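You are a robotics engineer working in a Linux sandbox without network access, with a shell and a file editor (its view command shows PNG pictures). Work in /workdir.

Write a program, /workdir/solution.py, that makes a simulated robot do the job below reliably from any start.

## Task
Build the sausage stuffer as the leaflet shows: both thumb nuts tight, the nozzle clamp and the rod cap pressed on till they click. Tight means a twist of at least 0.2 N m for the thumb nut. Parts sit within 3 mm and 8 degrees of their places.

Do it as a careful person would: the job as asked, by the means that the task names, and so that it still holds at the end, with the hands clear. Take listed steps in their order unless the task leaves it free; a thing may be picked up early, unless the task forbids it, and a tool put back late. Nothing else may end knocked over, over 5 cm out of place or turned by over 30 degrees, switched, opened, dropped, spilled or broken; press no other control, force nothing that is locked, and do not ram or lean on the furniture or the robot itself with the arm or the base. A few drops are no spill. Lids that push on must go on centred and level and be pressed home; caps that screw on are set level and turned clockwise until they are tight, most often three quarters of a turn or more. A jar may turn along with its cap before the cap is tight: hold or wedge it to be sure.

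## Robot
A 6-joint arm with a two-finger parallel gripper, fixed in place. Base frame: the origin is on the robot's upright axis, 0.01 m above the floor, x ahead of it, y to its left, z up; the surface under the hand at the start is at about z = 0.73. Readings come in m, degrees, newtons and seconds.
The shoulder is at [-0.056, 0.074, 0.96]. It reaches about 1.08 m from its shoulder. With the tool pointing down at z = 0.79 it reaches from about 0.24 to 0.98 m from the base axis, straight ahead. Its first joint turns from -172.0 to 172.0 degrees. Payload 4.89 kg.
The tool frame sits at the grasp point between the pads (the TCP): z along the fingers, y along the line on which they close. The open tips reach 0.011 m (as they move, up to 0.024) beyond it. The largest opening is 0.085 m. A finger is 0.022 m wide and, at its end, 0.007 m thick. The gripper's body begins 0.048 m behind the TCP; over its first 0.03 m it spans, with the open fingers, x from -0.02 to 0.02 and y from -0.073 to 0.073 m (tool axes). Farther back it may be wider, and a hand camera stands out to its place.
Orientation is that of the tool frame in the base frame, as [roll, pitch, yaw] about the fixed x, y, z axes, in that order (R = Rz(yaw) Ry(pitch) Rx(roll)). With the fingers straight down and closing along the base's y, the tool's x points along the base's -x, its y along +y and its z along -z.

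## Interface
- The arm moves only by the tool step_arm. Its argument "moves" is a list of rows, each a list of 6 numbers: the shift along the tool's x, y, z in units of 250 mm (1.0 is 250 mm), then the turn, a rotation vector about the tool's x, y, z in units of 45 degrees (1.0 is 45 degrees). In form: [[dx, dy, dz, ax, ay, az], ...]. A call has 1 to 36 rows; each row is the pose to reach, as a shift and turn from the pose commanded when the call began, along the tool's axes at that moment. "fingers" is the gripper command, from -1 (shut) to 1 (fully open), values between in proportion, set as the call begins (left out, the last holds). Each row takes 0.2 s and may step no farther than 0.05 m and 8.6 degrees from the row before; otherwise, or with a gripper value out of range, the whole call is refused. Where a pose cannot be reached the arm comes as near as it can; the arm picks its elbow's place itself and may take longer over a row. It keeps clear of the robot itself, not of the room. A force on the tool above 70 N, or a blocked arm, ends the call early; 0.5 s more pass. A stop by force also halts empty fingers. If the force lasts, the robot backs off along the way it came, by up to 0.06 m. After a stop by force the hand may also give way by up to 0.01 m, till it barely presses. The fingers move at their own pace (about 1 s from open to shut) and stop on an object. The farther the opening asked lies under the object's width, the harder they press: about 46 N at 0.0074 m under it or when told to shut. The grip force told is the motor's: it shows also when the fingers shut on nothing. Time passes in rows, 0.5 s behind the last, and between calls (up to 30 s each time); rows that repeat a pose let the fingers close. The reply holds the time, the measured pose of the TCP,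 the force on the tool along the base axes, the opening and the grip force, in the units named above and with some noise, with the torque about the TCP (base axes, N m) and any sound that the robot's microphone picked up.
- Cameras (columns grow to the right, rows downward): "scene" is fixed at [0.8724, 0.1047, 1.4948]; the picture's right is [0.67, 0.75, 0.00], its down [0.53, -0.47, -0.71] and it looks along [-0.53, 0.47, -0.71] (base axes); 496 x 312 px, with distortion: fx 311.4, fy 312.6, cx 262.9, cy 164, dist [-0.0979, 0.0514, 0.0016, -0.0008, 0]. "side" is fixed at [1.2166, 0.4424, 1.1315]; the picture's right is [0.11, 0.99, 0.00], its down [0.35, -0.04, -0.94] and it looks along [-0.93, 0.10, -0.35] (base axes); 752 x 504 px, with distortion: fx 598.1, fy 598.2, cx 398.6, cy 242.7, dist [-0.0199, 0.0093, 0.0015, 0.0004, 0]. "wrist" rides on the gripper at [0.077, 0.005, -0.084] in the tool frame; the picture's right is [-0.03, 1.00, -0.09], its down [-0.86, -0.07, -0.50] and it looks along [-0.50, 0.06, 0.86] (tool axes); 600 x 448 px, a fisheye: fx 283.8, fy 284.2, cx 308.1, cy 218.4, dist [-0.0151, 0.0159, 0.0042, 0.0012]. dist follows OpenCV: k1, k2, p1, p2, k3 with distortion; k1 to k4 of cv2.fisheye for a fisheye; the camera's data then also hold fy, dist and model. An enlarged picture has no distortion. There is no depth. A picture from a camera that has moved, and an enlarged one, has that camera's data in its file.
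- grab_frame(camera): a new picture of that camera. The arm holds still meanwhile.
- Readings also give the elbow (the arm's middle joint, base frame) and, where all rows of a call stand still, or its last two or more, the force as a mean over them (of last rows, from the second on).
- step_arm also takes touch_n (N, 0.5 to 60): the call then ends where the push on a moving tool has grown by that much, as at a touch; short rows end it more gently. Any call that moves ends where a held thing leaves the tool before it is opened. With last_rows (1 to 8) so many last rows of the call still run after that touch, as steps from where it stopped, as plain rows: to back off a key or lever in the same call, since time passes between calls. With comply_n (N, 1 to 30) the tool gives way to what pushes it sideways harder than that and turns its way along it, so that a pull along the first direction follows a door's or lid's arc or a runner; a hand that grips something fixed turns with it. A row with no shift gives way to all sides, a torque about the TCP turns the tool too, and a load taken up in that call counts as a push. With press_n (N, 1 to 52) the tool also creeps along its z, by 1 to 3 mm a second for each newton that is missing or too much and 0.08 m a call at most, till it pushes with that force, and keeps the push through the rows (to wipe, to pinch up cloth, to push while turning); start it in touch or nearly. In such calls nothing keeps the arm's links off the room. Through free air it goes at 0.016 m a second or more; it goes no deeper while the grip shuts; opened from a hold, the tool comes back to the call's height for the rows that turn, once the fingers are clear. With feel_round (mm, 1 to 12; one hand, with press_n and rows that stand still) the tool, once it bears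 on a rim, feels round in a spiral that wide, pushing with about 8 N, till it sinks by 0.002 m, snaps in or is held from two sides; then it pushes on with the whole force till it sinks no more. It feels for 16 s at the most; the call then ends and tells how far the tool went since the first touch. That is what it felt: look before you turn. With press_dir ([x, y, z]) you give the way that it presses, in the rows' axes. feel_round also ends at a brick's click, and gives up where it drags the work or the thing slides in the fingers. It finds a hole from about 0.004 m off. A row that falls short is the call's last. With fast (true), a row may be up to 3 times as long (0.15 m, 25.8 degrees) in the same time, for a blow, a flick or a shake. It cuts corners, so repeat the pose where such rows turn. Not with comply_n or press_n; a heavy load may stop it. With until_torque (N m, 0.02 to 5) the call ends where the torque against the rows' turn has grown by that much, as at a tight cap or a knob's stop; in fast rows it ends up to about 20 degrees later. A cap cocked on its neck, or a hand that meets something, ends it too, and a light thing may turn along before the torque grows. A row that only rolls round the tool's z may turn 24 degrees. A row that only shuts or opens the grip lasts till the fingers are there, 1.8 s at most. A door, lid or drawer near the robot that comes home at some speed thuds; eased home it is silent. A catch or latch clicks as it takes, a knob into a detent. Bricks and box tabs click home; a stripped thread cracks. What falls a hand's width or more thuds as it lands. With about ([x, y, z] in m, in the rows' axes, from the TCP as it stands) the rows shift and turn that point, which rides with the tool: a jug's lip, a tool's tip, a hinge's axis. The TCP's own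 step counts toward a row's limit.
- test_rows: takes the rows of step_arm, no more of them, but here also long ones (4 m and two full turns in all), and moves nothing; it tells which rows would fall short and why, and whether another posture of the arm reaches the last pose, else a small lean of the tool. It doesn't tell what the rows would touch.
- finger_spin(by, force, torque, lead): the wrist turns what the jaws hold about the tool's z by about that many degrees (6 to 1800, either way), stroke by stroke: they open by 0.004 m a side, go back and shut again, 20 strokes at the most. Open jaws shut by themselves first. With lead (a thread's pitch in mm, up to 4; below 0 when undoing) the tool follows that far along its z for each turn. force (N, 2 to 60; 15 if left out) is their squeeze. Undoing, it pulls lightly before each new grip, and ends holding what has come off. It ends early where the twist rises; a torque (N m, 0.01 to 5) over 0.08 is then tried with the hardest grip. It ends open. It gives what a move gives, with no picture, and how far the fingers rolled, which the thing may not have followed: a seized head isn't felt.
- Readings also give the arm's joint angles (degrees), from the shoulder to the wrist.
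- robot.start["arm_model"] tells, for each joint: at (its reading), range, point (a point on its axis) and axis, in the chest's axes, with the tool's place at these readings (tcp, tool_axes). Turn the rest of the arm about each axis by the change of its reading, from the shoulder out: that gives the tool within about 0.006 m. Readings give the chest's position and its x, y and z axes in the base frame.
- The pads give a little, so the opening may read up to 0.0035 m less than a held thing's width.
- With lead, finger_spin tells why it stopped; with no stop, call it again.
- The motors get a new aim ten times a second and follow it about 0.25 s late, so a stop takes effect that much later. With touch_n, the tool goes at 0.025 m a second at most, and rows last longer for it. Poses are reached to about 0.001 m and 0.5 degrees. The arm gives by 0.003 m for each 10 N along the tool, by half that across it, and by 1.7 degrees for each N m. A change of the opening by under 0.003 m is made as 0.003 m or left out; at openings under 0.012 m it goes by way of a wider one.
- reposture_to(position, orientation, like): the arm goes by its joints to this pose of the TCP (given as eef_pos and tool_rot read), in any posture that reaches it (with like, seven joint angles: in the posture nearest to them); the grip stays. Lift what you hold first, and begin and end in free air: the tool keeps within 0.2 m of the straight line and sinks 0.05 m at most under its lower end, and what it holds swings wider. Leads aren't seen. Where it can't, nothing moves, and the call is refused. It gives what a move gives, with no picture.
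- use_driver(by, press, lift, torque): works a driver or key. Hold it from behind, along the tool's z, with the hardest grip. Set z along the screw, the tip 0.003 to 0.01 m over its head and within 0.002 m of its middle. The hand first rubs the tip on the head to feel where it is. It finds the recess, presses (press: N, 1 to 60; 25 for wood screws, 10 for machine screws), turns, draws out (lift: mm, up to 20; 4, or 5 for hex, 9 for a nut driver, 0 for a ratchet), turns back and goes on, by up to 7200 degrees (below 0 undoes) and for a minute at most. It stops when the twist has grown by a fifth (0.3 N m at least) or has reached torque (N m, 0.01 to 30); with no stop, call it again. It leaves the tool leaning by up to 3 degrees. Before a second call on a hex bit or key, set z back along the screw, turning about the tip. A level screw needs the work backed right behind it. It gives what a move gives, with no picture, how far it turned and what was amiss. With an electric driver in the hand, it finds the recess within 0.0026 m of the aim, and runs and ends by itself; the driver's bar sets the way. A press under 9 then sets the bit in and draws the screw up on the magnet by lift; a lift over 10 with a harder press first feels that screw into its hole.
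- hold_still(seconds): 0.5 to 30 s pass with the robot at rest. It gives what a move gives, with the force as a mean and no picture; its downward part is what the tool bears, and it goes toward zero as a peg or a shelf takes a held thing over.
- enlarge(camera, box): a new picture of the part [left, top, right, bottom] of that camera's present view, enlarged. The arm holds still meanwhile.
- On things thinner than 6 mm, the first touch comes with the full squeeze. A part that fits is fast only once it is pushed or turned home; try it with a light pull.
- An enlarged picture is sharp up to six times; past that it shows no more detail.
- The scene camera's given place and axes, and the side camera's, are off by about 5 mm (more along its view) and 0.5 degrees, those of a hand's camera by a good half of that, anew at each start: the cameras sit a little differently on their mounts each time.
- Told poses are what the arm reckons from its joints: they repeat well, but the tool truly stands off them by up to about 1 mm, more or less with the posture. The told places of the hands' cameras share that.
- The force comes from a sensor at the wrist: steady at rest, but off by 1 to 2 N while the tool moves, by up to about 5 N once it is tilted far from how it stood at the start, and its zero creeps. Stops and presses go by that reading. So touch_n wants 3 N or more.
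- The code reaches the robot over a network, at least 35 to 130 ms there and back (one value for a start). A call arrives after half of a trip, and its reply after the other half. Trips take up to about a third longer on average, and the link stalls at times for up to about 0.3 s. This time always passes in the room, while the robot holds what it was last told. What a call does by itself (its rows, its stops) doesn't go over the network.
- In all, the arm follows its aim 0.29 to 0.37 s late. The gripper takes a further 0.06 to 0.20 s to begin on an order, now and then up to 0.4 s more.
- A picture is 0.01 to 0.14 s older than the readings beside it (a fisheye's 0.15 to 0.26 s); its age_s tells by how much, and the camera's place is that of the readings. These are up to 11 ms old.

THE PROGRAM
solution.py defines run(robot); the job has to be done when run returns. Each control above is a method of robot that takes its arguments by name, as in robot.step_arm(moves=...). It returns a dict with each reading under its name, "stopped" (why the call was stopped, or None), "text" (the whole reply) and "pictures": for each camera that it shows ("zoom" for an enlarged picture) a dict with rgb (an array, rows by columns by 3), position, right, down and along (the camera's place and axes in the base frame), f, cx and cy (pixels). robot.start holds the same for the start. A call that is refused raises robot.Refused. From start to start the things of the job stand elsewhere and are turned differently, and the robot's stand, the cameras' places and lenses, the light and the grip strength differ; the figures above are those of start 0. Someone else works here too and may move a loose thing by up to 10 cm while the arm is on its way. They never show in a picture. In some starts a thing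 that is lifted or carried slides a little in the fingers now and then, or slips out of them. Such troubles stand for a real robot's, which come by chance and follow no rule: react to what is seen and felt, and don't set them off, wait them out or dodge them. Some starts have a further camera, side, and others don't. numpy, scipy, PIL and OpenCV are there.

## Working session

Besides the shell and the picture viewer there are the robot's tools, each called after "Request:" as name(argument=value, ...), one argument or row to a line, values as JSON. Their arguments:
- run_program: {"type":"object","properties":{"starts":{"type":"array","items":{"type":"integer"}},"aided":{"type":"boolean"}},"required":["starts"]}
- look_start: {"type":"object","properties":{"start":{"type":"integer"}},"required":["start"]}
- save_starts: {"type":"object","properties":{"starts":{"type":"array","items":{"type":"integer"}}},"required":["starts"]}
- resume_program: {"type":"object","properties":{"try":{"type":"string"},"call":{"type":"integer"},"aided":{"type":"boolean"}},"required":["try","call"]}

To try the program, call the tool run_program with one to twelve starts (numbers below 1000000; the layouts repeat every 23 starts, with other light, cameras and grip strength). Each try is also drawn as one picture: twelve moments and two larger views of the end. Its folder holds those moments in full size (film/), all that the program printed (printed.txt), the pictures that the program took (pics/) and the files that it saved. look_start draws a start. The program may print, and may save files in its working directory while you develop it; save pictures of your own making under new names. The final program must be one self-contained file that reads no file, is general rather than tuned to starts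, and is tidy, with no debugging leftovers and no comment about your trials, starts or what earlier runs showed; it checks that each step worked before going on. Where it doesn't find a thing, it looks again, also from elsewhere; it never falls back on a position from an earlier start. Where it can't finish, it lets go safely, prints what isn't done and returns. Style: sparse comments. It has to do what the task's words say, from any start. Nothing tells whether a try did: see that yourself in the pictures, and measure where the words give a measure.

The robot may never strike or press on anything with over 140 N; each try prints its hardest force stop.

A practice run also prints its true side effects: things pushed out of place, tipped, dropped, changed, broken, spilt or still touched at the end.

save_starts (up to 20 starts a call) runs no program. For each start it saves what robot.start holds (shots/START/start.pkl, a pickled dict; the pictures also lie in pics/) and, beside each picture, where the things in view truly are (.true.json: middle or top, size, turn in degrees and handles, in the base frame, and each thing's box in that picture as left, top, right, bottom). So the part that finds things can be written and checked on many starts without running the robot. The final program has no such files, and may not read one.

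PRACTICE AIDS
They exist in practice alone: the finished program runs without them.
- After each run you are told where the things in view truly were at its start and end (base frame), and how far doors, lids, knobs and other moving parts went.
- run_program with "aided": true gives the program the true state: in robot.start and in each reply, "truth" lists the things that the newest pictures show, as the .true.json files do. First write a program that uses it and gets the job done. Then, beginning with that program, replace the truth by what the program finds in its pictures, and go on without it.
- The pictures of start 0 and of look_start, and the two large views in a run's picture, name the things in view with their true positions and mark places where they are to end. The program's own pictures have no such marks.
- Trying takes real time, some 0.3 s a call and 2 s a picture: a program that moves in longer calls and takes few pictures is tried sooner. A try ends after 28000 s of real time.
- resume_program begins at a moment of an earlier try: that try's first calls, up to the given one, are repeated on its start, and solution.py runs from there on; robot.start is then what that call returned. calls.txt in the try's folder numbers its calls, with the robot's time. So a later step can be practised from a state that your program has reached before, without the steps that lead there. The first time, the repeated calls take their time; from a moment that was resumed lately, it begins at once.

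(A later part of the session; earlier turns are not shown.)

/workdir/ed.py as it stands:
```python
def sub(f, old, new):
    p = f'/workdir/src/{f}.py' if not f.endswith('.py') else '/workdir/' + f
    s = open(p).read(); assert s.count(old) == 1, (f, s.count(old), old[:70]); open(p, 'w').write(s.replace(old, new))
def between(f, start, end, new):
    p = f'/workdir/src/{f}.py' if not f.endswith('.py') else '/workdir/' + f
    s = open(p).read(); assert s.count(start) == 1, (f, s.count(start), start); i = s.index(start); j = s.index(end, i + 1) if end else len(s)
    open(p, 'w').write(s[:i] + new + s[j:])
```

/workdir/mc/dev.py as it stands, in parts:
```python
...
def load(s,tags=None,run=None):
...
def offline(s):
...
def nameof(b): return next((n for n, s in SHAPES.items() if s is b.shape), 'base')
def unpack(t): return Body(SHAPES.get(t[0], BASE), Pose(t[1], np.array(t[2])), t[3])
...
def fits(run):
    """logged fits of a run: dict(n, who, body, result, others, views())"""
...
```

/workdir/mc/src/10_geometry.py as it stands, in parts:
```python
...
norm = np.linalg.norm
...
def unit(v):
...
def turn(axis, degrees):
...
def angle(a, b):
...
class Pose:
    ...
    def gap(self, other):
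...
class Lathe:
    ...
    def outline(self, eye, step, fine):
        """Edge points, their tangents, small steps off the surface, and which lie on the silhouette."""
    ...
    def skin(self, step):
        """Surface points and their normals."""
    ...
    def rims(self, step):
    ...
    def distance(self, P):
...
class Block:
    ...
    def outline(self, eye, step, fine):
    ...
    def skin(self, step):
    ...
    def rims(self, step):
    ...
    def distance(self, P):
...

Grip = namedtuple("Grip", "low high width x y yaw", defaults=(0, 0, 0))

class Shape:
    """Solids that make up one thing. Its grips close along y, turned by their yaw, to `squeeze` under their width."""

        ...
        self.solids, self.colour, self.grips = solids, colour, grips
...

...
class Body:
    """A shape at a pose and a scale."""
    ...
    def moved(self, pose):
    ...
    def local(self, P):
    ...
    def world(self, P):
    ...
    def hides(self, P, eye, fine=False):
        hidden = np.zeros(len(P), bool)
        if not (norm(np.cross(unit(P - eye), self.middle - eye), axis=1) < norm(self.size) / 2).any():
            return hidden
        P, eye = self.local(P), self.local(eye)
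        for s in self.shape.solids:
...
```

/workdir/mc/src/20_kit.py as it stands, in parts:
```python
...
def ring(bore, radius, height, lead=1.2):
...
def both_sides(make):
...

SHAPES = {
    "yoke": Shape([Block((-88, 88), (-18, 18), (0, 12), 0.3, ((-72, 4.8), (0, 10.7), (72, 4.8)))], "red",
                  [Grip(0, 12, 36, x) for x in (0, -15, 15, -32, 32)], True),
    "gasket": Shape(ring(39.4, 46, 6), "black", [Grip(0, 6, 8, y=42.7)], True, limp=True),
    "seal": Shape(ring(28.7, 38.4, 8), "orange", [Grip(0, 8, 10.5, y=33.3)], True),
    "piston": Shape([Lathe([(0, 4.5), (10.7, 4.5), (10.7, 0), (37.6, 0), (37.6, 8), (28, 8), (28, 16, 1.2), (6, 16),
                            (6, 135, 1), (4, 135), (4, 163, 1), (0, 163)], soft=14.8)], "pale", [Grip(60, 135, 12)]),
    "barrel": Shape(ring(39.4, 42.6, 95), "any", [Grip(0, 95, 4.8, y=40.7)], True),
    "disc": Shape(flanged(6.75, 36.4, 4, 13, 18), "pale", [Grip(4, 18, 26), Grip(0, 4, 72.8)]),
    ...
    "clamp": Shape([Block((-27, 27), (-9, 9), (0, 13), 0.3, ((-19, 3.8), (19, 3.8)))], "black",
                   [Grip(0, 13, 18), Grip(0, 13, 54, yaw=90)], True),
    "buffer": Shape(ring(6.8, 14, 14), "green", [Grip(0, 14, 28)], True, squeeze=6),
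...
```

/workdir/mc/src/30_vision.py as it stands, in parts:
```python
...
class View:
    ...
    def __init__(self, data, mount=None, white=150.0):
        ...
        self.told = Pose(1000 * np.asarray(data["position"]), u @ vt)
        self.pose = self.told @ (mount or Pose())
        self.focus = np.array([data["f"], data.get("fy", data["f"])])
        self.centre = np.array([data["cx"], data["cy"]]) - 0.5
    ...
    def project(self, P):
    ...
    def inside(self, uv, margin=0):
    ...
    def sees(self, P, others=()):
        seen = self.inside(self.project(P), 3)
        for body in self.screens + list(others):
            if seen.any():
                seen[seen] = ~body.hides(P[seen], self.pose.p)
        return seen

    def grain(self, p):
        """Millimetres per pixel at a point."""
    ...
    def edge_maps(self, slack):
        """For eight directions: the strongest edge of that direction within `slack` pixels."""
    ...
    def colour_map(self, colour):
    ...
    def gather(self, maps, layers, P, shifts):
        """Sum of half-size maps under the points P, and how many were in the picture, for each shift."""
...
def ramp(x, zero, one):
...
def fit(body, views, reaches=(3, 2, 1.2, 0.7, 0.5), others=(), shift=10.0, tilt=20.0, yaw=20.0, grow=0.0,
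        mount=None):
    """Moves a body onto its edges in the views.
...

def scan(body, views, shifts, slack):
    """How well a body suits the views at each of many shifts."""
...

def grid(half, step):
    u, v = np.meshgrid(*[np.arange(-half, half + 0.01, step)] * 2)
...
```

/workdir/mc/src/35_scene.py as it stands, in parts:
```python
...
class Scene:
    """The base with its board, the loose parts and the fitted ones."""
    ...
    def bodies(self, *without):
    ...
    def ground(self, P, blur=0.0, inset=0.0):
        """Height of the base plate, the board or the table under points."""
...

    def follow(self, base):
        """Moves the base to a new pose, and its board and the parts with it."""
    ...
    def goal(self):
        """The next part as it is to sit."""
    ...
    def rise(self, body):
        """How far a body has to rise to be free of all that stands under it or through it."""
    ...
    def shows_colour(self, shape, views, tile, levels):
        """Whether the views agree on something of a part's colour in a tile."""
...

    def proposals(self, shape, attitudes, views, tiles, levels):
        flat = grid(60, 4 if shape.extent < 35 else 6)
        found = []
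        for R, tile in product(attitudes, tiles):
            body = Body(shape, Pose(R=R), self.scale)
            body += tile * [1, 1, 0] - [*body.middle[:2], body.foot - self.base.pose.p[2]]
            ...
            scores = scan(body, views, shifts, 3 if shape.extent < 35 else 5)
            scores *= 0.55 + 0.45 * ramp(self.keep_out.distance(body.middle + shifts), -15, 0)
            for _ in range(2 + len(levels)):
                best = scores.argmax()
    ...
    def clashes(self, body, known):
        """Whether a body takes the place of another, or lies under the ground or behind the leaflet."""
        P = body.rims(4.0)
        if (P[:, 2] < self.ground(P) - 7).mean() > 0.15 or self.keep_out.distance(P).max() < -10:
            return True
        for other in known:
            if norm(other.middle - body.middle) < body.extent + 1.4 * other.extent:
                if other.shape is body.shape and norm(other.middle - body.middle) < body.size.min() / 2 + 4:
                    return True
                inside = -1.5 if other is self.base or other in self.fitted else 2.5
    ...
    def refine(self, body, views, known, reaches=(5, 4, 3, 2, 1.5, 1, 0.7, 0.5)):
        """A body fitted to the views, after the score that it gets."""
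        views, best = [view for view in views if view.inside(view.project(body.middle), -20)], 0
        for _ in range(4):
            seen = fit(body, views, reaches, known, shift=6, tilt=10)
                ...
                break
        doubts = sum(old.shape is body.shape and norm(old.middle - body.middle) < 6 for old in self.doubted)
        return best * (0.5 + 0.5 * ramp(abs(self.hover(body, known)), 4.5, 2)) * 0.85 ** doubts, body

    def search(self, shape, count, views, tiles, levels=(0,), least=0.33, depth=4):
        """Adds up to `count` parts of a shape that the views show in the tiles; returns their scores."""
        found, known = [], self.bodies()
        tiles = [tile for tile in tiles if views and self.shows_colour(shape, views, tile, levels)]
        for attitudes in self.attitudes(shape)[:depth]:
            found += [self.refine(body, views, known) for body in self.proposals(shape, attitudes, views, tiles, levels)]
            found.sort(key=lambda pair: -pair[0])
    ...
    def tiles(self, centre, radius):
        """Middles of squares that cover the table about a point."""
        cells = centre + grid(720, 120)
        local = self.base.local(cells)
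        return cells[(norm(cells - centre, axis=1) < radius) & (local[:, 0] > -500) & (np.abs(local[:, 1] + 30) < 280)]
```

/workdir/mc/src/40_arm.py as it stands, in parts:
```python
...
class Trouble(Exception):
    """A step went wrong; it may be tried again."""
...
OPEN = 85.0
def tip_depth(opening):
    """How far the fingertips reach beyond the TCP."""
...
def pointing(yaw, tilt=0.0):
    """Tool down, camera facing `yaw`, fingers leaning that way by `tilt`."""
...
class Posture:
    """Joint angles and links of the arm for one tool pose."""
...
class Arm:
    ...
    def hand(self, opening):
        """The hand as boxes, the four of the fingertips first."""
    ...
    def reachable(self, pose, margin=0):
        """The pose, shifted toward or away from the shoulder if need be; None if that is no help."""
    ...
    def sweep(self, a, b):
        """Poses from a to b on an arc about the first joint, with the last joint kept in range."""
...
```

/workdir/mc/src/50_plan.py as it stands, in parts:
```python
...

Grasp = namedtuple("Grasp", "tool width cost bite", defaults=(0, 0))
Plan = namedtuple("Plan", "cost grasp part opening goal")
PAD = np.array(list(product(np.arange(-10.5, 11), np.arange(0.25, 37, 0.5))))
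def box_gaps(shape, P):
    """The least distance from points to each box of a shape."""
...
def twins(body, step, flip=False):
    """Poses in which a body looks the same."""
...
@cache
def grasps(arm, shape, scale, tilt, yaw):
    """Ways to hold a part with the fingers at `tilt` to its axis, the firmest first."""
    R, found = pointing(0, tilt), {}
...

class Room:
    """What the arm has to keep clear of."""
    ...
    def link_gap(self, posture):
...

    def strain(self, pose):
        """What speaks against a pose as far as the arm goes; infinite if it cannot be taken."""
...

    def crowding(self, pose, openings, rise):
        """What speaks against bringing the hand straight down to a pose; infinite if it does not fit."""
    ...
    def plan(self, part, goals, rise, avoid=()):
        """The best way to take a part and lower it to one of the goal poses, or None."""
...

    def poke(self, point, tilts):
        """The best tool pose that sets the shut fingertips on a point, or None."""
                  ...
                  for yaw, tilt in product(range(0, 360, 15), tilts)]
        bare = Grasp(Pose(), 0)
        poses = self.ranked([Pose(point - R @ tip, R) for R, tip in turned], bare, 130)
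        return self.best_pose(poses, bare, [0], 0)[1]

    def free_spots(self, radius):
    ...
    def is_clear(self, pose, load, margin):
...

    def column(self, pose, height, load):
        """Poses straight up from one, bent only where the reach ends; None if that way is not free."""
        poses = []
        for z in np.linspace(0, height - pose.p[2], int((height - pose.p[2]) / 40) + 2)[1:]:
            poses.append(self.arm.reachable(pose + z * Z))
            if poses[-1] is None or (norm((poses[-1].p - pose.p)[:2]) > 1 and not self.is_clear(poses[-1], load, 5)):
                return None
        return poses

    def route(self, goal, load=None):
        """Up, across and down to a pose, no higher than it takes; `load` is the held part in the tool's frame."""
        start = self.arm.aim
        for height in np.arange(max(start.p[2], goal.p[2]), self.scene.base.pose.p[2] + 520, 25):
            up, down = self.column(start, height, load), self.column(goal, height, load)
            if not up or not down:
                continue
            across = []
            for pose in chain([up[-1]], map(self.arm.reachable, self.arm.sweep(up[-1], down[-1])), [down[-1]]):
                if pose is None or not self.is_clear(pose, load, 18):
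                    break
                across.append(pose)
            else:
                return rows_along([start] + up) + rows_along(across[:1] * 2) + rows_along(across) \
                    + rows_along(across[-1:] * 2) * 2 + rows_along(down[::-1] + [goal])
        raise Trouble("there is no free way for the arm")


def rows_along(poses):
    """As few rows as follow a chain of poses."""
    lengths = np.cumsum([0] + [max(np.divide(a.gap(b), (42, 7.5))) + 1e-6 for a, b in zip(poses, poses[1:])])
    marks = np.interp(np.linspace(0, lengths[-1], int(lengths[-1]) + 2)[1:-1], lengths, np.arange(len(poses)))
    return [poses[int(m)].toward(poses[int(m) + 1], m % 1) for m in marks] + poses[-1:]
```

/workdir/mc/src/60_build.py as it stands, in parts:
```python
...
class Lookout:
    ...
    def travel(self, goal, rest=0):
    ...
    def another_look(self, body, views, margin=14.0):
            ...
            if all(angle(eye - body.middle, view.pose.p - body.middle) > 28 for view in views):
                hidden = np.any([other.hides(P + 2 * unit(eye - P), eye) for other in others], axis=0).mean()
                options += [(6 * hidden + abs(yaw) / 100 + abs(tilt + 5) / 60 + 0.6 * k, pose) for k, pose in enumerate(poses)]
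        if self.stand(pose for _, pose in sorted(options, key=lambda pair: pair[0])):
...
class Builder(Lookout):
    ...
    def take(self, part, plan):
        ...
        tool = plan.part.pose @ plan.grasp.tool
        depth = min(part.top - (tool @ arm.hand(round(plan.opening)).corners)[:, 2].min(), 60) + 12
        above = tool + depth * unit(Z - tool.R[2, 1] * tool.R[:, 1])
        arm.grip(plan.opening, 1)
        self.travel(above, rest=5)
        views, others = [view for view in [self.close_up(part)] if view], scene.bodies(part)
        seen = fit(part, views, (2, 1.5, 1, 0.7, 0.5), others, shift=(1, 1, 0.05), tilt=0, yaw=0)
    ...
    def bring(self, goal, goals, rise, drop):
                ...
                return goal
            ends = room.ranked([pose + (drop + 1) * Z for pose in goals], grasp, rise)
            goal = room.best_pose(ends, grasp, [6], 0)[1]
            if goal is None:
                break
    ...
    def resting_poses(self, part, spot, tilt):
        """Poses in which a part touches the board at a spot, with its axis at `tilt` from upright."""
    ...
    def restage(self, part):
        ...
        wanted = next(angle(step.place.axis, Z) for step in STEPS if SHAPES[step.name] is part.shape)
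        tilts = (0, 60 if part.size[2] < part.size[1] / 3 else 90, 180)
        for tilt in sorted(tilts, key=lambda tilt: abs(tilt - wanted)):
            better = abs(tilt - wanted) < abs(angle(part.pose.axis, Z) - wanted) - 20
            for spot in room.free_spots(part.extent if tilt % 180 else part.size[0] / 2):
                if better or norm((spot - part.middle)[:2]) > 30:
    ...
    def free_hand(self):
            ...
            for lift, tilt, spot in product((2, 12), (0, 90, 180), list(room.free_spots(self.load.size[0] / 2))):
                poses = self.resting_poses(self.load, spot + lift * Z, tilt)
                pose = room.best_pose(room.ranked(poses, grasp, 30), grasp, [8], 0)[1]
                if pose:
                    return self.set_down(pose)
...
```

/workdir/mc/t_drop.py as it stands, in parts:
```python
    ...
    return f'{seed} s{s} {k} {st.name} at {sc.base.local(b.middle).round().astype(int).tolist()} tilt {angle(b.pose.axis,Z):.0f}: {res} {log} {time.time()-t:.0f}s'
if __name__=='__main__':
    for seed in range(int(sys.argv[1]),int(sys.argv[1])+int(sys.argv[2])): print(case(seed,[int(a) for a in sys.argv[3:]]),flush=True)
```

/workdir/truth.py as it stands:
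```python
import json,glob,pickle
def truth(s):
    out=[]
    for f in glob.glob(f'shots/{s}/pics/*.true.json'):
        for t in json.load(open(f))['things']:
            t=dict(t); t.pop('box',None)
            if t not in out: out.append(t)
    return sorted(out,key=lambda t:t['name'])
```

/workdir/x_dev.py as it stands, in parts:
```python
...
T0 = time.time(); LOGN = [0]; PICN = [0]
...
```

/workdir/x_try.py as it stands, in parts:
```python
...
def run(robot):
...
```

View /workdir/v/a.jpg

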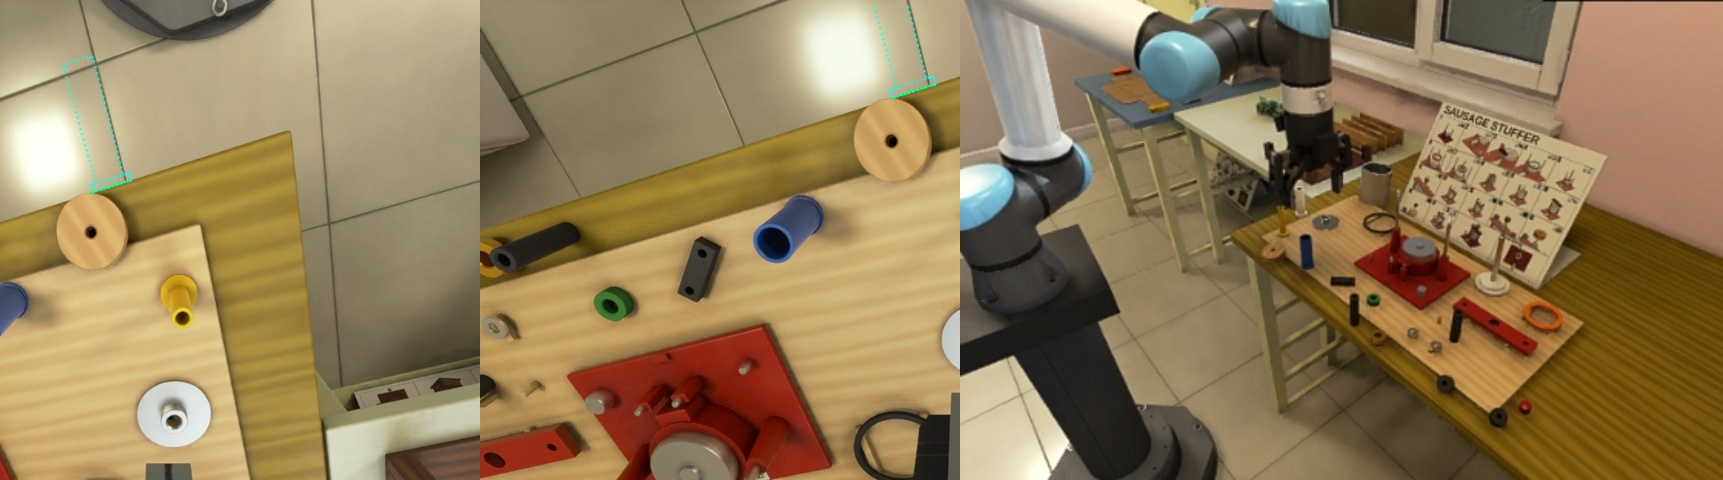

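```bash
cd /workdir && export OMP_NUM_THREADS=1
grep -A3 "#253" runs/018_start76/log.txt | head -1 | cut -c1-330; cat > t_x.py <<'E'
from dev import *
def scene_of(run,k,s):
    arm,_=offline(s); S=pickle.load(open(f'runs/{run}/state{k}.pkl','rb')); sc=Scene(unpack(S['base'])); sc.loose=[unpack(t) for t in S['loose']]; sc.fitted=[unpack(t) for t in S['fitted']]; return arm,sc
arm,sc=scene_of('018_start76',4,7)
part=[b for b in sc.loose if nameof(b)=='seal'][0]; goal=sc.goal; rise=sc.rise(goal)+24; drop=11*sc.scale
p=Room(arm,sc,part).plan(part,[g+drop*Z for g in twins(goal,15,True)],rise); sc.loose.remove(part)
arm.aim=p.part.pose@p.grasp.tool+20*Z; arm.width=9.6; load=part.moved(p.grasp.tool.inv)
path=Room(arm,sc).route((p.goal+(rise-drop)*Z)@p.grasp.tool,load)
for q in path[::4]+path[-6:]: P=Posture(arm,q); print(q.p.round(),q.axis,round(P.margin),round(P.bend),round(P.roll))
E
python3 t_x.py; sed -n '2,3p' t_x.py >> dev.py
```

```text
  #253 t538 21  p[367.6 478.1 812.7] F[-0.4 -2.2 -2.9] T[ 0.19 -0.05 -0.17] w26.8 g0 {'stopped': 'stopped in row 19: the arm was blocked (hand on something outside); the commanded pose is now the measured one', 'the wrist leant on something, up to 82 N': '', 'hardest press of base, trunk or arm so far': '82 N'}
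[862. 617. 838.] [ 0.34  0.69 -0.64] 19 41 151
[862. 617. 999.] [ 0.34  0.69 -0.64] 19 37 151
[ 843.  615. 1039.] [ 0.35  0.64 -0.68] 23 39 136
[ 808.  611. 1039.] [ 0.37  0.51 -0.78] 28 44 109
[ 775.  606. 1039.] [ 0.39  0.33 -0.86] 30 46 83
[ 746.  600. 1039.] [ 0.41  0.13 -0.9 ] 27 43 60
[ 718.  594. 1039.] [ 0.41 -0.08 -0.91] 22 38 38
[ 693.  588. 1039.] [ 0.4  -0.27 -0.88] 16 32 17
[ 667.  581. 1039.] [ 0.39 -0.42 -0.82] 10 26 -4
[ 642.  573. 1039.] [ 0.37 -0.55 -0.75] 5 21 -25
[ 617.  565. 1039.] [ 0.35 -0.65 -0.68] 2 18 -47
[ 604.  561. 1039.] [ 0.34 -0.69 -0.64] 2 18 -58
[ 611.  563. 1039.] [ 0.35 -0.67 -0.66] 2 18 -52
[ 604.  561. 1039.] [ 0.34 -0.69 -0.64] 2 18 -58
[ 604.  561. 1039.] [ 0.34 -0.69 -0.64] 2 18 -58
[ 604.  561. 1039.] [ 0.34 -0.69 -0.64] 2 18 -58
[ 620.  579. 1026.] [ 0.34 -0.69 -0.64] -16 0 -58
[ 636.  597. 1014.] [ 0.34 -0.69 -0.64] -16 0 -58
```

```bash
cd /workdir && ./sl 018_start76 219 225 110; ./sl 018_start76 248 257 110; grep -h "leant" runs/01[678]*/log.txt | cut -c1-30; cat runs/018_start76/printed.txt | head; python3 - <<'E'
import json,glob,numpy as np
fs=sorted(glob.glob('/workdir/runs/018_start76/o02[4-9]*.jpg')); print(fs)
E
```

```text
 #219 t454 3 p[ 613.3 571.5 1030.6] F[-1.5 -1.9 2.6] w9.6 g74 
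 #220 t456 8 {tn: 25} p[ 597.7 553.8 1060.8] F[-1.7 -1.9 2.8] w9.6 g74 
 #221 t458 5 p[ 597.7 553.8 1060.6] F[-1.5 -1.9 2.6] w9.6 g74 
 #222 t464 25 p[325.2 530.2 796. ] F[-0.7 -0.1 1.1] w9.6 g74 
 #223 t467 11 {tn: 4} p[324.9 530.9 770.6] F[-0.5 -0.3 1.8] w9.6 g74 {TOUCH"}
 #224 t469 3 {fingers: -0.59} p[324.9 530.9 770.7] F[-0.7 -0.1 1.6] w17.6 g0 
 #225 t470 3 p[324.9 530.7 781.1] F[-1.3 -0.4 1. ] w17.6 g0 
 #249 t524 14 p[316.9 419.4 876.6] F[ 0. -0.6 0.3] w17.6 g0 
SEE inspect seal [248, 250] d[-0.7 1.4 -0.9] rot[-0.2 -0.1 -1.5] tilt 0.2 sup 0.66
PLAN seal c13.0 g6.8 tilt -50 tip [ -7.86 -32.47 9.68] w 10.2 op 16 7.8s
 #251 t529 1 {fingers: -0.38} p[316.9 419.4 876.6] F[-0.1 -0.2 0.3] w26.8 g0 
 #252 t533 15 p[345. 452. 876.4] F[ 0.1 -2. 0.2] w26.8 g0 
 #253 t538 21 p[367.6 478.1 812.7] F[-0.4 -2.2 -2.9] w26.8 g0 {stopped: stopped in row 19: the arm was blocked
seal: the arm was stopped on its way; trying again
 #254 t540 3 p[367.5 478. 812.8] F[-0.4 -1.9 -0.2] w26.8 g0 {hardest press of base, trunk or arm so far: 82 N}
 #255 t542 7 {tn: 25} p[367.5 477.9 843.7] F[-0.7 -1.8 0.3] w26.8 g0 {hardest press of base, trunk or arm so f
 #256 t544 5 p[367.4 477.9 843.5] F[-0.5 -1.8 0.3] w26.8 g0 {hardest press of base, trunk or arm so far: 82 N}
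 #257 t550 27 p[ 599.5 557.7 1031. ] F[ 0.2 -0.9 -0.1] w26.8 g0 {hardest press of base, trunk or arm so far: 8
  #253 t538 21  p[367.6 478.1 
['/workdir/runs/018_start76/o0248_inspect_seal.jpg', '/workdir/runs/018_start76/o0250_inspect_seal.jpg', '/workdir/runs/018_start76/o0276_inspect_seal.jpg', '/workdir/runs/018_start76/o0278_inspect_seal.jpg', '/workdir/runs/018_start76/o0288_load_seal.jpg', '/workdir/runs/018_start76/o0293_load_seal.jpg', '/workdir/runs/018_start76/o0297_load_seal.jpg']
```

```bash
cd /workdir && export OMP_NUM_THREADS=1 OPENBLAS_NUM_THREADS=1 && cat > t_s2.py <<'E'
"""replay logged wide searches: t_s2.py run [name]"""
from dev import *
def replay(f,levels=(0,),depth=3,radius=620,count=1):
    vs=f['views'](); O=f['others']; sc=Scene(O[0])
    for o in O[1:]:
        if len(sc.fitted)<20 and not sc.loose and o.shape is sc.goal.shape and norm(o.middle-sc.goal.middle)<.5: sc.fitted.append(o)
        else: sc.loose.append(o)
    t=time.time(); r=sc.search(f['body'].shape,count,vs,sc.tiles(sc.base.world([0,-40,0]),radius),levels,depth=depth)
    return [(round(float(v),2),sc.base.local(b.middle).round().astype(int).tolist(),round(angle(b.pose.axis,Z))) for b,v in r.items()],round(time.time()-t,1),sc.base.local(f['result'].middle).round().astype(int).tolist()
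if __name__=='__main__':
    import cProfile,pstats
    F=[f for f in fits(sys.argv[1]) if f['who']=='search' and nameof(f['body'])==sys.argv[2]]
    cProfile.run('print(replay(F[1]))','/tmp/prof'); pstats.Stats('/tmp/prof').sort_stats('cumtime').print_stats('workdir',14)
E
python3 t_s2.py 018_start76 yoke | grep -v "^$" | cut -c1-130
```

```text
([(0.75, [154, -39, 12], 12)], 36.3, [154, -39, 12])
Tue Jan  5 21:17:21 2027    /tmp/prof
         29293704 function calls (29293696 primitive calls) in 36.682 seconds
   Ordered by: cumulative time
   List reduced from 284 to 89 due to restriction <'workdir'>
   List reduced from 89 to 14 due to restriction <14>
   ncalls  tottime  percall  cumtime  percall filename:lineno(function)
        1    0.000    0.000   36.680   36.680 /workdir/t_s2.py:3(replay)
        1    0.003    0.003   36.259   36.259 /workdir/src/35_scene.py:159(search)
        1    0.053    0.053   19.021   19.021 /workdir/src/35_scene.py:105(proposals)
      665    0.272    0.000   18.603    0.028 /workdir/src/30_vision.py:242(scan)
       12    0.001    0.000   16.793    1.399 /workdir/src/35_scene.py:146(refine)
     2295    0.072    0.000   15.358    0.007 /workdir/src/30_vision.py:160(edge_evidence)
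       26    0.146    0.006   14.194    0.546 /workdir/src/30_vision.py:172(fit)
    69068    1.029    0.000   11.839    0.000 /workdir/src/10_geometry.py:281(hides)
     7983    0.468    0.000   11.056    0.001 /workdir/src/10_geometry.py:290(outline)
     2550    0.286    0.000   10.272    0.004 /workdir/src/30_vision.py:38(sees)
    98678    1.976    0.000    8.823    0.000 /workdir/src/10_geometry.py:196(outline)
    28924    2.189    0.000    3.436    0.000 /workdir/src/10_geometry.py:133(blocks)
    30735    0.164    0.000    3.410    0.000 /workdir/src/30_vision.py:45(grain)
    28440    0.024    0.000    3.138    0.000 /workdir/src/30_vision.py:254(<lambda>)
```

```bash
cd /workdir && export OMP_NUM_THREADS=1 OPENBLAS_NUM_THREADS=1 && pkill -f t_drop.py; rm -rf mc; cp -r src src_018 && python3 - <<'E'
from ed import *
between('30_vision','def scan(body','def grid(','''def views_of(P, views):
    """For each stand, the views that it takes to see some points."""
    shown, chosen = {}, []
    for seen, view in sorted(((view.inside(view.project(P)), view) for view in views), key=lambda pair: -pair[0].sum()):
        stand = tuple(view.pose.p // 20)
        if (seen & ~shown.get(stand, np.False_)).mean() > 0.1:
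            shown[stand] = seen | shown.get(stand, False)
            chosen.append(view)
    return chosen


def scan(body, views, shifts, slack):
    """How well a body suits the views at each of many shifts."""
    scores, live = np.zeros(len(shifts)), np.arange(len(shifts))
    P, N = body.skin(body.shape.extent / 8)
    for count, least in ((4, 0.2), (16, 0.3)):
        inner = (P - 1.3 * N)[((np.arange(count) + 0.5) / count * len(P)).astype(int)]
        found, seen = np.sum([view.gather(view.colour_map(body.shape.colour), np.zeros(count, int), inner, shifts[live])
                              for view in views], axis=0) / count
        scores[live] = found / (seen + 0.1)
        scores[scores < least] = 0
        live = np.flatnonzero(scores)
        if not len(live):
            return scores
    edges = np.zeros((2, len(live)))
    for view in views:
        P, T, _ = body.outline(view.pose.p, body.extent / 5, fine=False)
        du, dv = (view.project(P + T) - view.project(P)).T
        layers = np.round(np.arctan2(du, -dv) / np.pi * 8).astype(int) % 8
        wanted = slack / view.grain(body.middle)
        pixels = min((2, 3, 5, 8, 13), key=lambda n: abs(n - wanted))
        edges += np.divide(view.gather(view.edge_maps(pixels), layers, P, shifts[live]), len(P))
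    scores[live] = edges[0] / (edges[1] + 0.3) * (0.2 + 0.8 * scores[live])
    return scores


''')
sub('35_scene','''        for R, tile in product(attitudes, tiles):
            body =''','''        for R, (tile, views) in product(attitudes, tiles):
            body =''')
sub('35_scene','def proposals(self, shape, attitudes, views, tiles, levels):','def proposals(self, shape, attitudes, tiles, levels):')
sub('35_scene','''        tiles = [tile for tile in tiles if views and self.shows_colour(shape, views, tile, levels)]
''','''        tiles = [(tile, views_of(tile + grid(60, 20) + np.mean(levels) * Z, views)) for tile in tiles]
        tiles = [(tile, some) for tile, some in tiles if some and self.shows_colour(shape, some, tile, levels)]
''')
sub('35_scene','self.proposals(shape, attitudes, views, tiles, levels)]','self.proposals(shape, attitudes, tiles, levels)]')
sub('35_scene','''        views, best = [view for view in views if view.inside(view.project(body.middle), -20)], 0
''','''        views, best = views_of(body.rims(12.0), views), 0
''')
sub('30_vision','''        for body in self.screens + list(others):
            if seen.any():
                seen[seen] = ~body.hides(P[seen], self.pose.p)
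        return seen
''','''        bodies = self.screens + list(others)
        if seen.any() and bodies:
            ahead = np.array([body.middle for body in bodies]) - self.pose.p
            aside = (ahead ** 2).sum(1) - (unit(P[seen] - self.pose.p) @ ahead.T).max(0) ** 2
            for body, miss in zip(bodies, aside):
                if 4 * miss < body.size @ body.size and seen.any():
                    seen[seen] = ~body.hides(P[seen], self.pose.p)
        return seen
''')
sub('10_geometry','''        if not (norm(np.cross(unit(P - eye), self.middle - eye), axis=1) < norm(self.size) / 2).any():
            return hidden
''','')
sub('60_build','''                hidden = np.any([other.hides(P + 2 * unit(eye - P), eye) for other in others], axis=0).mean()
''','''                share = hidden(P + 2 * unit(eye - P), eye, others).mean()
''')
sub('60_build','6 * hidden +','6 * share +')
between('30_vision','        seen = self.inside(self.project(P), 3)\n','    def grain','''        seen = self.inside(self.project(P), 3)
        seen[seen] = ~hidden(P[seen], self.pose.p, self.screens + list(others))
        return seen

''')
open('src/10_geometry.py','a').write('''

def hidden(P, eye, bodies):
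    """Which points lie behind one of the bodies."""
    behind = np.zeros(len(P), bool)
    if len(P) and bodies:
        ahead = np.array([body.middle for body in bodies]) - eye
        aside = (ahead ** 2).sum(1) - (unit(P - eye) @ ahead.T).max(0) ** 2
        for body, miss in zip(bodies, aside):
            if 4 * miss < body.size @ body.size:
                behind |= body.hides(P, eye)
    return behind
''')
E
cat > t_s3.py <<'E'
from t_s2 import *
for run in sys.argv[1:]:
    F=[f for f in fits(run) if f['who']=='search']; L=[l for l in open(f'runs/{run}/log.txt') if l.startswith('SEARCH')]; T=0; T0=0; out=[]
    import re
    for f,l in zip(F,L):
        m=re.match(r'SEARCH (\D+) (\d+) (\d+) (\d+) (.*) (\d+)s',l); c,nv,nt=map(int,m.groups()[1:4]); old=eval(m.group(5))
        if nt<9 or (not old and nv>30): continue
        r,t,_=replay(f,(0,) if nt>9 else range(0,170,7),3+(nv>30 and nt>9),620 if nt>9 else 180,c); T+=t; T0+=int(m.group(6))
        same=len(r)==len(old) and all(any(norm(np.subtract(a[1],b[1]))<3 and a[0]>b[0]-.08 for a in r) for b in old)
        if not same or t>25: out.append(f'{m.group(1)} {t}s(was {m.group(6)})'+('' if same else f' NEW {r} OLD {old}'))
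    print(run,round(T),'was',T0,*out,sep='\n   ' if out else ' ',flush=True)
E
python3 t_s3.py 018_start76 018_start72 > a1.txt & python3 t_s3.py 018_start74 018_start71 > a2.txt; wait; cat a1.txt a2.txt
```

```text
018_start76
   284
   was
   1865
   piston 58.3s(was 27)
   palm grip 24.4s(was 38) NEW [(0.47, [286, 58, 8], 3)] OLD [(0.46, [-195.0, -66.0, 10.0], 1)]
   clamp 11.8s(was 86) NEW [(0.68, [-355, -342, 19], 95)] OLD [(0.48, [26.0, -215.0, 3.0], 15)]
   nut 26.7s(was 27)
   buffer 31.8s(was 690)
018_start72
   191
   was
   1885
   blue nozzle 0.9s(was 5) NEW [(0.68, [-368, -132, 32], 1)] OLD [(0.7, [-368.0, -131.0, 28.0], 0)]
   blue nozzle 1.0s(was 5) NEW [(0.65, [-368, -132, 32], 1)] OLD [(0.51, [-368.0, -131.0, 27.0], 0)]
   yoke 45.4s(was 458) NEW [(0.38, [0, -88, 24], 9)] OLD [(0.38, [1.0, -87.0, 20.0], 10)]
   blue nozzle 1.0s(was 2) NEW [(0.68, [-368, -132, 32], 1)] OLD [(0.47, [-368.0, -131.0, 26.0], 0)]
   yoke 51.9s(was 444)
018_start74
   173
   was
   1299
   washer 11.5s(was 39) NEW [(0.67, [-543, -249, 3], 105), (0.65, [188, -158, 11], 5)] OLD [(0.64, [188.0, -158.0, 10.0], 5), (0.61, [138.0, -161.0, 11.0], 5)]
   barrel 25.4s(was 204)
018_start71 115 was 1082
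```

```bash
cd /workdir && export OMP_NUM_THREADS=1 OPENBLAS_NUM_THREADS=1 && python3 - <<'E'
from ed import *
sub('35_scene','''        """Whether a body takes the place of another, or lies under the ground or behind the leaflet."""
        P = body.rims(4.0)
        if (P[:, 2] < self.ground(P) - 7).mean() > 0.15 or self.keep_out.distance(P).max() < -10:
''','''        """Whether a body takes the place of another, or lies under the ground or behind the leaflet."""
        P = body.rims(4.0)
        if (P[:, 2] < self.ground(P) - 7).mean() > 0.15 or self.keep_out.distance(P).max() < -10:
''')
sub('35_scene','''                if other.shape is body.shape and norm(other.middle - body.middle) < body.size.min() / 2 + 4:
''','''                if norm(other.middle - body.middle) < max(9, (other.shape is body.shape) * (body.size.min() / 2 + 4)):
''')
sub('35_scene','''            scores *= 0.55 + 0.45 * ramp(self.keep_out.distance(body.middle + shifts), -15, 0)
''','''            if not scores.any():
                continue
            scores *= 0.55 + 0.45 * ramp(self.keep_out.distance(body.middle + shifts), -15, 0)
            scores *= self.is_over_table(body.middle + shifts)
''')
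sub('35_scene','''    def follow(self, base):''','''    def is_over_table(self, P, margin=0):
        x, y, _ = self.base.local(P).T
        return (x > -470 - margin) & (np.abs(y + 30) < 255 + margin)

    def follow(self, base):''')
sub('35_scene','''        local = self.base.local(cells)
        return cells[(norm(cells - centre, axis=1) < radius) & (local[:, 0] > -500) & (np.abs(local[:, 1] + 30) < 280)]''','''        return cells[(norm(cells - centre, axis=1) < radius) & self.is_over_table(cells, 45)]''')
sub('35_scene','''        doubts = sum(old.shape is body.shape and norm(old.middle - body.middle) < 6 for old in self.doubted)
''','''        doubts = sum(old.shape is body.shape and norm(old.middle - body.middle) < 6 for old in self.doubted)
        doubts += 3 * (len({view.stand for view in views}) < 2)
''')
sub('30_vision','''        stand = tuple(view.pose.p // 20)
        if (seen & ~shown.get(stand, np.False_)).mean() > 0.1:
            shown[stand] = seen | shown.get(stand, False)
''','''        if (seen & ~shown.get(view.stand, np.False_)).mean() > 0.1:
            shown[view.stand] = seen | shown.get(view.stand, False)
''')
sub('30_vision','''        self.pose = self.told @ (mount or Pose())
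''','''        self.pose, self.stand = self.told @ (mount or Pose()), tuple(self.told.p // 20)
''')

# ---- planner
sub('10_geometry','Grip = namedtuple("Grip", "low high width x y yaw", defaults=(0, 0, 0))','Grip = namedtuple("Grip", "low high width x y yaw roll", defaults=(0, 0, 0, 0))')
sub('10_geometry','''"""Solids that make up one thing. Its grips close along y, turned by their yaw, to `squeeze` under their width."""''','''"""Solids that make up one thing. Its grips close along their own y, to `squeeze` under their width."""''')
sub('20_kit','''[Grip(0, 12, 36, x) for x in (0, -15, 15, -32, 32)], True),''','''[grip for x in (0, -15, 15, -32, 32, -55, 55) for grip in (Grip(0, 12, 36, x), Grip(-18, 18, 12, x, 6, roll=90))],
                  True),''')
sub('20_kit','[Grip(0, 6, 8, y=42.7)]','wall(6, 8, 42.7)')
sub('20_kit','[Grip(0, 8, 10.5, y=33.3)]','wall(8, 10.5, 33.3)')
sub('20_kit','[Grip(0, 95, 4.8, y=40.7)]','wall(95, 4.8, 40.7)')
sub('20_kit','Grip(0, 13, 54, yaw=90)]','Grip(0, 13, 54, yaw=90), Grip(-9, 9, 13, y=6.5, roll=90)]')
sub('20_kit','''SHAPES = {''','''def wall(height, width, radius):
    return both_sides(lambda side: Grip(0, height, width, y=side * radius))


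SHAPES = {''')
sub('50_plan','Grasp = namedtuple("Grasp", "tool width cost bite", defaults=(0, 0))','''# back: the shift, in the part's axes, that draws a finger out of a ring.
Grasp = namedtuple("Grasp", "tool width cost bite back", defaults=(0, 0, 0 * Z))''')
between('50_plan','@cache\ndef grasps','class Room','''@cache
def grasps(arm, shape, scale, tilt, y, yaw, roll):
    """Ways to hold a part with the fingers at `tilt` to its axis, the firmest first."""
    R, frame, found = pointing(0, tilt), Pose(R=turn(Z, yaw) @ turn(X, roll)), {}
    cloud = Body(shape, Pose(), scale).cloud()
    pad, up = PAD[:, :1] * R[:, 0] - PAD[:, 1:] * R[:, 2], 1 if abs(tilt) <= 90 else -1
    grips = [grip for grip in shape.grips if grip[4:] == (y, yaw, roll)]
    for grip, bite, span in product(grips, (30, 22, 45, 16, 12, 9.5, 7.5, 6, 4.5, 3.5, 2.2), (37, 16, 8)):
        low, high, width, x = scale * np.array(grip[:4])
        z = high - bite - pad[:, 2].min() if up > 0 else low + bite - pad[:, 2].max()
        touching = pad[(pad[:, 2] + z > low) & (pad[:, 2] + z < high) & (PAD[:, 1] < span)]
        if len(touching) < min(80, 10.5 * (high - low - 2.3)):
            continue
        tool = frame @ Pose([x - touching[:, 0].mean(), scale * y, z] - tip_depth(width) * R[:, 2], R)
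        gaps = box_gaps(arm.hand(round(width + 0.6)), tool.inv @ cloud)
        if gaps[:8].min() > -0.7 and gaps[8:].min() > min(2, gaps[:8].min()) - 0.01 and gaps[10:].min() > 4:
            cost = (60 / np.sqrt(min(len(touching), 800)) + abs(x) / 15 + (width > 50)
                    + 0.3 * (bite > 30) + 3 * ramp(bite, 6.5, 2))
            back = up * (bite + 12) * Z * (shape.round and y != 0)
            found.setdefault(tuple(np.round(tool.p / 0.9)), Grasp(tool, width, cost, bite, back))
    return sorted(found.values(), key=lambda grasp: grasp.cost)


''')
between('50_plan','    def strain(self','    def crowding','''    def strain(self, pose, rise=0):
        """What speaks against a pose and a rise from it as far as the arm goes; infinite if it cannot be taken."""
        lean = angle(pose.axis, -Z)
        if lean > 72:
            return np.inf
        posture = Posture(self.arm, pose)
        margin = min(posture.margin, Posture(self.arm, pose + 60 * Z).margin)
        if margin < 0 or self.link_gap(posture) < 5 or (rise > 60 and Posture(self.arm, pose + rise * Z).margin < 0):
            return np.inf
        return (lean / 40) ** 2 + 2 * ramp(margin, 15, 0) + abs(posture.roll) / 400

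''')
between('50_plan','    def crowding','    def poke','''    def crowding(self, pose, grasp, opening, height):
        """What speaks against bringing the hand down to a part's pose from a height; infinite if it does not fit."""
        cost, back = 0, pose.R @ grasp.back
        way = [back / 2, back] * bool(height and back.any()) + [back + h * Z for h in np.arange(15, height, 20)]
        for width, shift in [(opening, 0), (grasp.width, 0)] + [(opening, shift) for shift in way]:
            tips, rest = self.gaps(pose @ grasp.tool + shift, width)
            if tips < 0.3 or rest < 3.5:
                return np.inf
            cost = max(cost, 2.5 * ramp(tips, 3, 0.3) ** 2 + 3 * ramp(rest, 14, 3.5) ** 2)
        return cost

    def best_pose(self, poses, grasp, slacks, rise, height=0, limit=np.inf):
        """The cheapest (cost, part pose, opening) of ranked poses."""
        best = (np.inf, None, None)
        for (strain, pose), (extra, slack) in product(poses, enumerate(slacks)):
            if strain + extra < min(best[0] - 0.2, limit):
                opening = min(OPEN, grasp.width + slack)
                cost = extra + self.crowding(pose, grasp, opening, height)
                if cost < best[0]:
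                    best = min(best, (cost + self.strain(pose @ grasp.tool, rise), pose, opening), key=lambda way: way[0])
        return best

    def ranked(self, poses, grasp, rise):
        strains = [(self.strain(pose @ grasp.tool, rise), pose) for pose in poses]
        return sorted((pair for pair in strains if pair[0] < np.inf), key=lambda pair: pair[0])

    def best_place(self, poses, grasp, slack, rise):
        """The pose to which a part held by a grasp is best lowered, or None."""
        return self.best_pose(self.ranked(poses, grasp, rise), grasp, [slack], rise)[1]

    def plan(self, part, goals, rise, avoid=()):
        """The best way to take a part and lower it to one of the goal poses, or None."""
        best = Plan(np.inf, *[None] * 4)
        picks, lift = twins(part, 15), self.scene.rise(part)
        height = 200 if norm((part.middle - self.scene.base.pose.p)[:2]) < 190 else 40

        def least(way):
            tilt, _, yaw, roll = way
            z = turn(Z, yaw) @ turn(X, roll) @ pointing(0, tilt)[:, 2]
            return sum(min(angle(pose.R @ z, -Z) for pose in poses) ** 2 for poses in (picks, goals)) / 1600

        for way in sorted({(tilt, *grip[4:]) for tilt in range(-180, 180, 10) for grip in part.shape.grips}, key=least):
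            options = grasps(self.arm, part.shape, part.scale, *way) if least(way) < min(6.5, best.cost - 2) else []
            if not options:
                continue
            starts = self.ranked(picks, options[0], lift)
            fresh = [(strain, pose) for strain, pose in starts
                     if all((pose @ options[0].tool).gap(old)[1] > 35 for old in avoid)]
            stale = 0 if fresh else 3 * len(avoid)
            starts, ends = fresh or starts, self.ranked(goals, options[0], rise) if starts else []
            for grasp in options if ends else ():
                spare = best.cost - 0.2 - grasp.cost - stale
                if starts[0][0] + ends[0][0] > spare:
                    break
                placing, goal, _ = self.best_pose(ends, grasp, [7], rise, 0, spare - starts[0][0])
                if starts[0][0] + placing < spare:
                    picking, pose, opening = self.best_pose(starts, grasp, [16, 8], lift, height, spare - placing)
                    if picking + placing < spare:
                        best = Plan(grasp.cost + stale + picking + placing, grasp, part.moved(pose), opening, goal)
        return best if best.grasp else None

''')
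sub('50_plan','''        bare = Grasp(Pose(), 0)
        poses = self.ranked([Pose(point - R @ tip, R) for R, tip in turned], bare, 130)
        return self.best_pose(poses, bare, [0], 0)[1]
''','''        return self.best_place([Pose(point - R @ tip, R) for R, tip in turned], Grasp(Pose(), 0), 0, 130)
''')
between('50_plan','    def column(self','def rows_along','''    def column(self, pose, height, load):
        """Poses straight up from one, bent only where the reach ends; None if that way is not free."""
        poses = []
        for z in np.linspace(0, height - pose.p[2], int((height - pose.p[2]) / 40) + 2)[1:]:
            up = self.arm.reachable(pose + z * Z)
            if up is None or (norm((up.p - pose.p)[:2]) > 1 and not self.is_clear(up, load, 5)):
                return None
            poses.append(up)
        return poses

    def kept_low(self, across, lowest, load):
        """A level way, lowered at its beginning to a ramp that clears all things."""
        needs = []
        for pose in across[:-1]:
            while pose.p[2] > lowest + 25 and Posture(self.arm, pose + -25 * Z).margin >= 0 \\
                    and self.is_clear(pose + -25 * Z, load, 18):
                pose += -25 * Z
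            needs.append(pose.p[2])
        needs = np.maximum.accumulate(needs + [across[-1].p[2]])
        gone = np.cumsum([0] + [norm(a.p - b.p) for a, b in zip(across, across[1:])])
        heights = (needs - 1.3 * np.maximum(gone - gone[:, None] - 40, 0)).max(1)
        return [pose + (height - pose.p[2]) * Z for pose, height in zip(across, heights)]

    def route(self, goal, load=None):
        """Up, across and down to a pose, no higher than it takes; `load` is the held part in the tool's frame."""
        start = self.arm.aim
        for height in np.arange(max(start.p[2], goal.p[2]), self.scene.base.pose.p[2] + 520, 25):
            up, down = self.column(start, height, load), self.column(goal, height, load)
            if not up or not down:
                continue
            across = []
            for pose in chain([up[-1]], map(self.arm.reachable, self.arm.sweep(up[-1], down[-1])), [down[-1]]):
                if pose is None or not self.is_clear(pose, load, 18):
                    break
                across.append(pose)
            else:
                if load:
                    across = self.kept_low(across, start.p[2], load)
                    up = [pose for pose in up if pose.p[2] < across[0].p[2] - 1] + across[:1]
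                return rows_along([start] + up) + rows_along(across[:1] * 2) + rows_along(across) \\
                    + rows_along(across[-1:] * 2) * 2 + rows_along(down[::-1] + [goal])
        raise Trouble("there is no free way for the arm")


''')
sub('60_build','''            ends = room.ranked([pose + (drop + 1) * Z for pose in goals], grasp, rise)
            goal = room.best_pose(ends, grasp, [6], 0)[1]
''','''            goal = room.best_place([pose + (drop + 1) * Z for pose in goals], grasp, 6, rise)
''')
sub('60_build','''                poses = self.resting_poses(self.load, spot + lift * Z, tilt)
                pose = room.best_pose(room.ranked(poses, grasp, 30), grasp, [8], 0)[1]
''','''                pose = room.best_place(self.resting_poses(self.load, spot + lift * Z, tilt), grasp, 8, 30)
''')
sub('60_build','''        tilts = (0, 60 if part.size[2] < part.size[1] / 3 else 90, 180)
        for tilt in sorted(tilts, key=lambda tilt: abs(tilt - wanted)):
            better = abs(tilt - wanted) < abs(angle(part.pose.axis, Z) - wanted) - 20
''','''        tipping = np.degrees(np.arctan2(part.size[1] / 2, part.scale * part.shape.skin(3.0)[0][:, 2].mean()))
        tilts = (0, tipping - 12, 90, 180) if tipping > 53 else (0, 90, 180)
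        for tilt in sorted(tilts, key=lambda tilt: abs(tilt - wanted)):
            better = abs(tilt - wanted) < abs(min(angle(pose.axis, Z) for pose in twins(part, 360, True)) - wanted) - 15
''')
sub('60_build','''        depth = min(part.top - (tool @ arm.hand(round(plan.opening)).corners)[:, 2].min(), 60) + 12
        above = tool + depth * unit(Z - tool.R[2, 1] * tool.R[:, 1])
        arm.grip(plan.opening, 1)
        self.travel(above, rest=5)
''','''        back = plan.part.pose.R @ plan.grasp.back
        if not back.any():
            depth = min(part.top - (tool @ arm.hand(round(plan.opening)).corners)[:, 2].min(), 60) + 12
            back = depth * unit(Z - tool.R[2, 1] * tool.R[:, 1])
        arm.grip(plan.opening, 1)
        self.travel(tool + back, rest=5)
''')
E
python3 t_mock.py 5 & python3 t_mock.py 7; wait; python3 t_s3.py 018_start76 > a1.txt & python3 t_s3.py 018_start74 > a2.txt; wait; cat a1.txt a2.txt
```

```text
7: sleev 2.1 | white 4.9 | clamp 3.6 | poke | gaske 4.4 | NOPOKE | NOPOKE | NOPOKE | NOPOKE | NOPOKE | poke | poke | poke | pisto 3.3 | seal 13.0 | poke | poke | poke | poke | poke | poke | poke | poke | disc 7.1 | barre 7.5 | sleev 4.3 | sleev 4.8 | yoke 4.9 | bush 9.2 | washe 6.5 | washe 5.9 | nut 2.7 | nut 3.1 | buffe 5.8 | palm  3.6 | cap 3.4 | poke | blue  2.6 | yello 2.3 calls 505 rows 3788 48s
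5: white 5.9 | clamp 3.4 | poke | gaske 4.4 | NOPOKE | NOPOKE | NOPOKE | NOPOKE | NOPOKE | poke | poke | poke | pisto 2.3 | seal 13.3 | poke | poke | poke | poke | poke | poke | poke | poke | disc 6.7 | barre 7.5 | sleev 4.2 | sleev 4.2 | yoke 4.5 | bush 4.2 | washe 7.7 | washe 5.9 | nut 2.9 | nut 3.0 | buffe 4.0 | palm  3.6 | cap 3.3 | poke | blue  2.6 | yello 2.4 calls 489 rows 3573 52s
018_start76
   319
   was
   1865
   piston 59.0s(was 27)
   nut 32.3s(was 27)
   buffer 36.9s(was 690)
018_start74
   178
   was
   1299
   piston 25.1s(was 199)
   barrel 27.9s(was 204)
```

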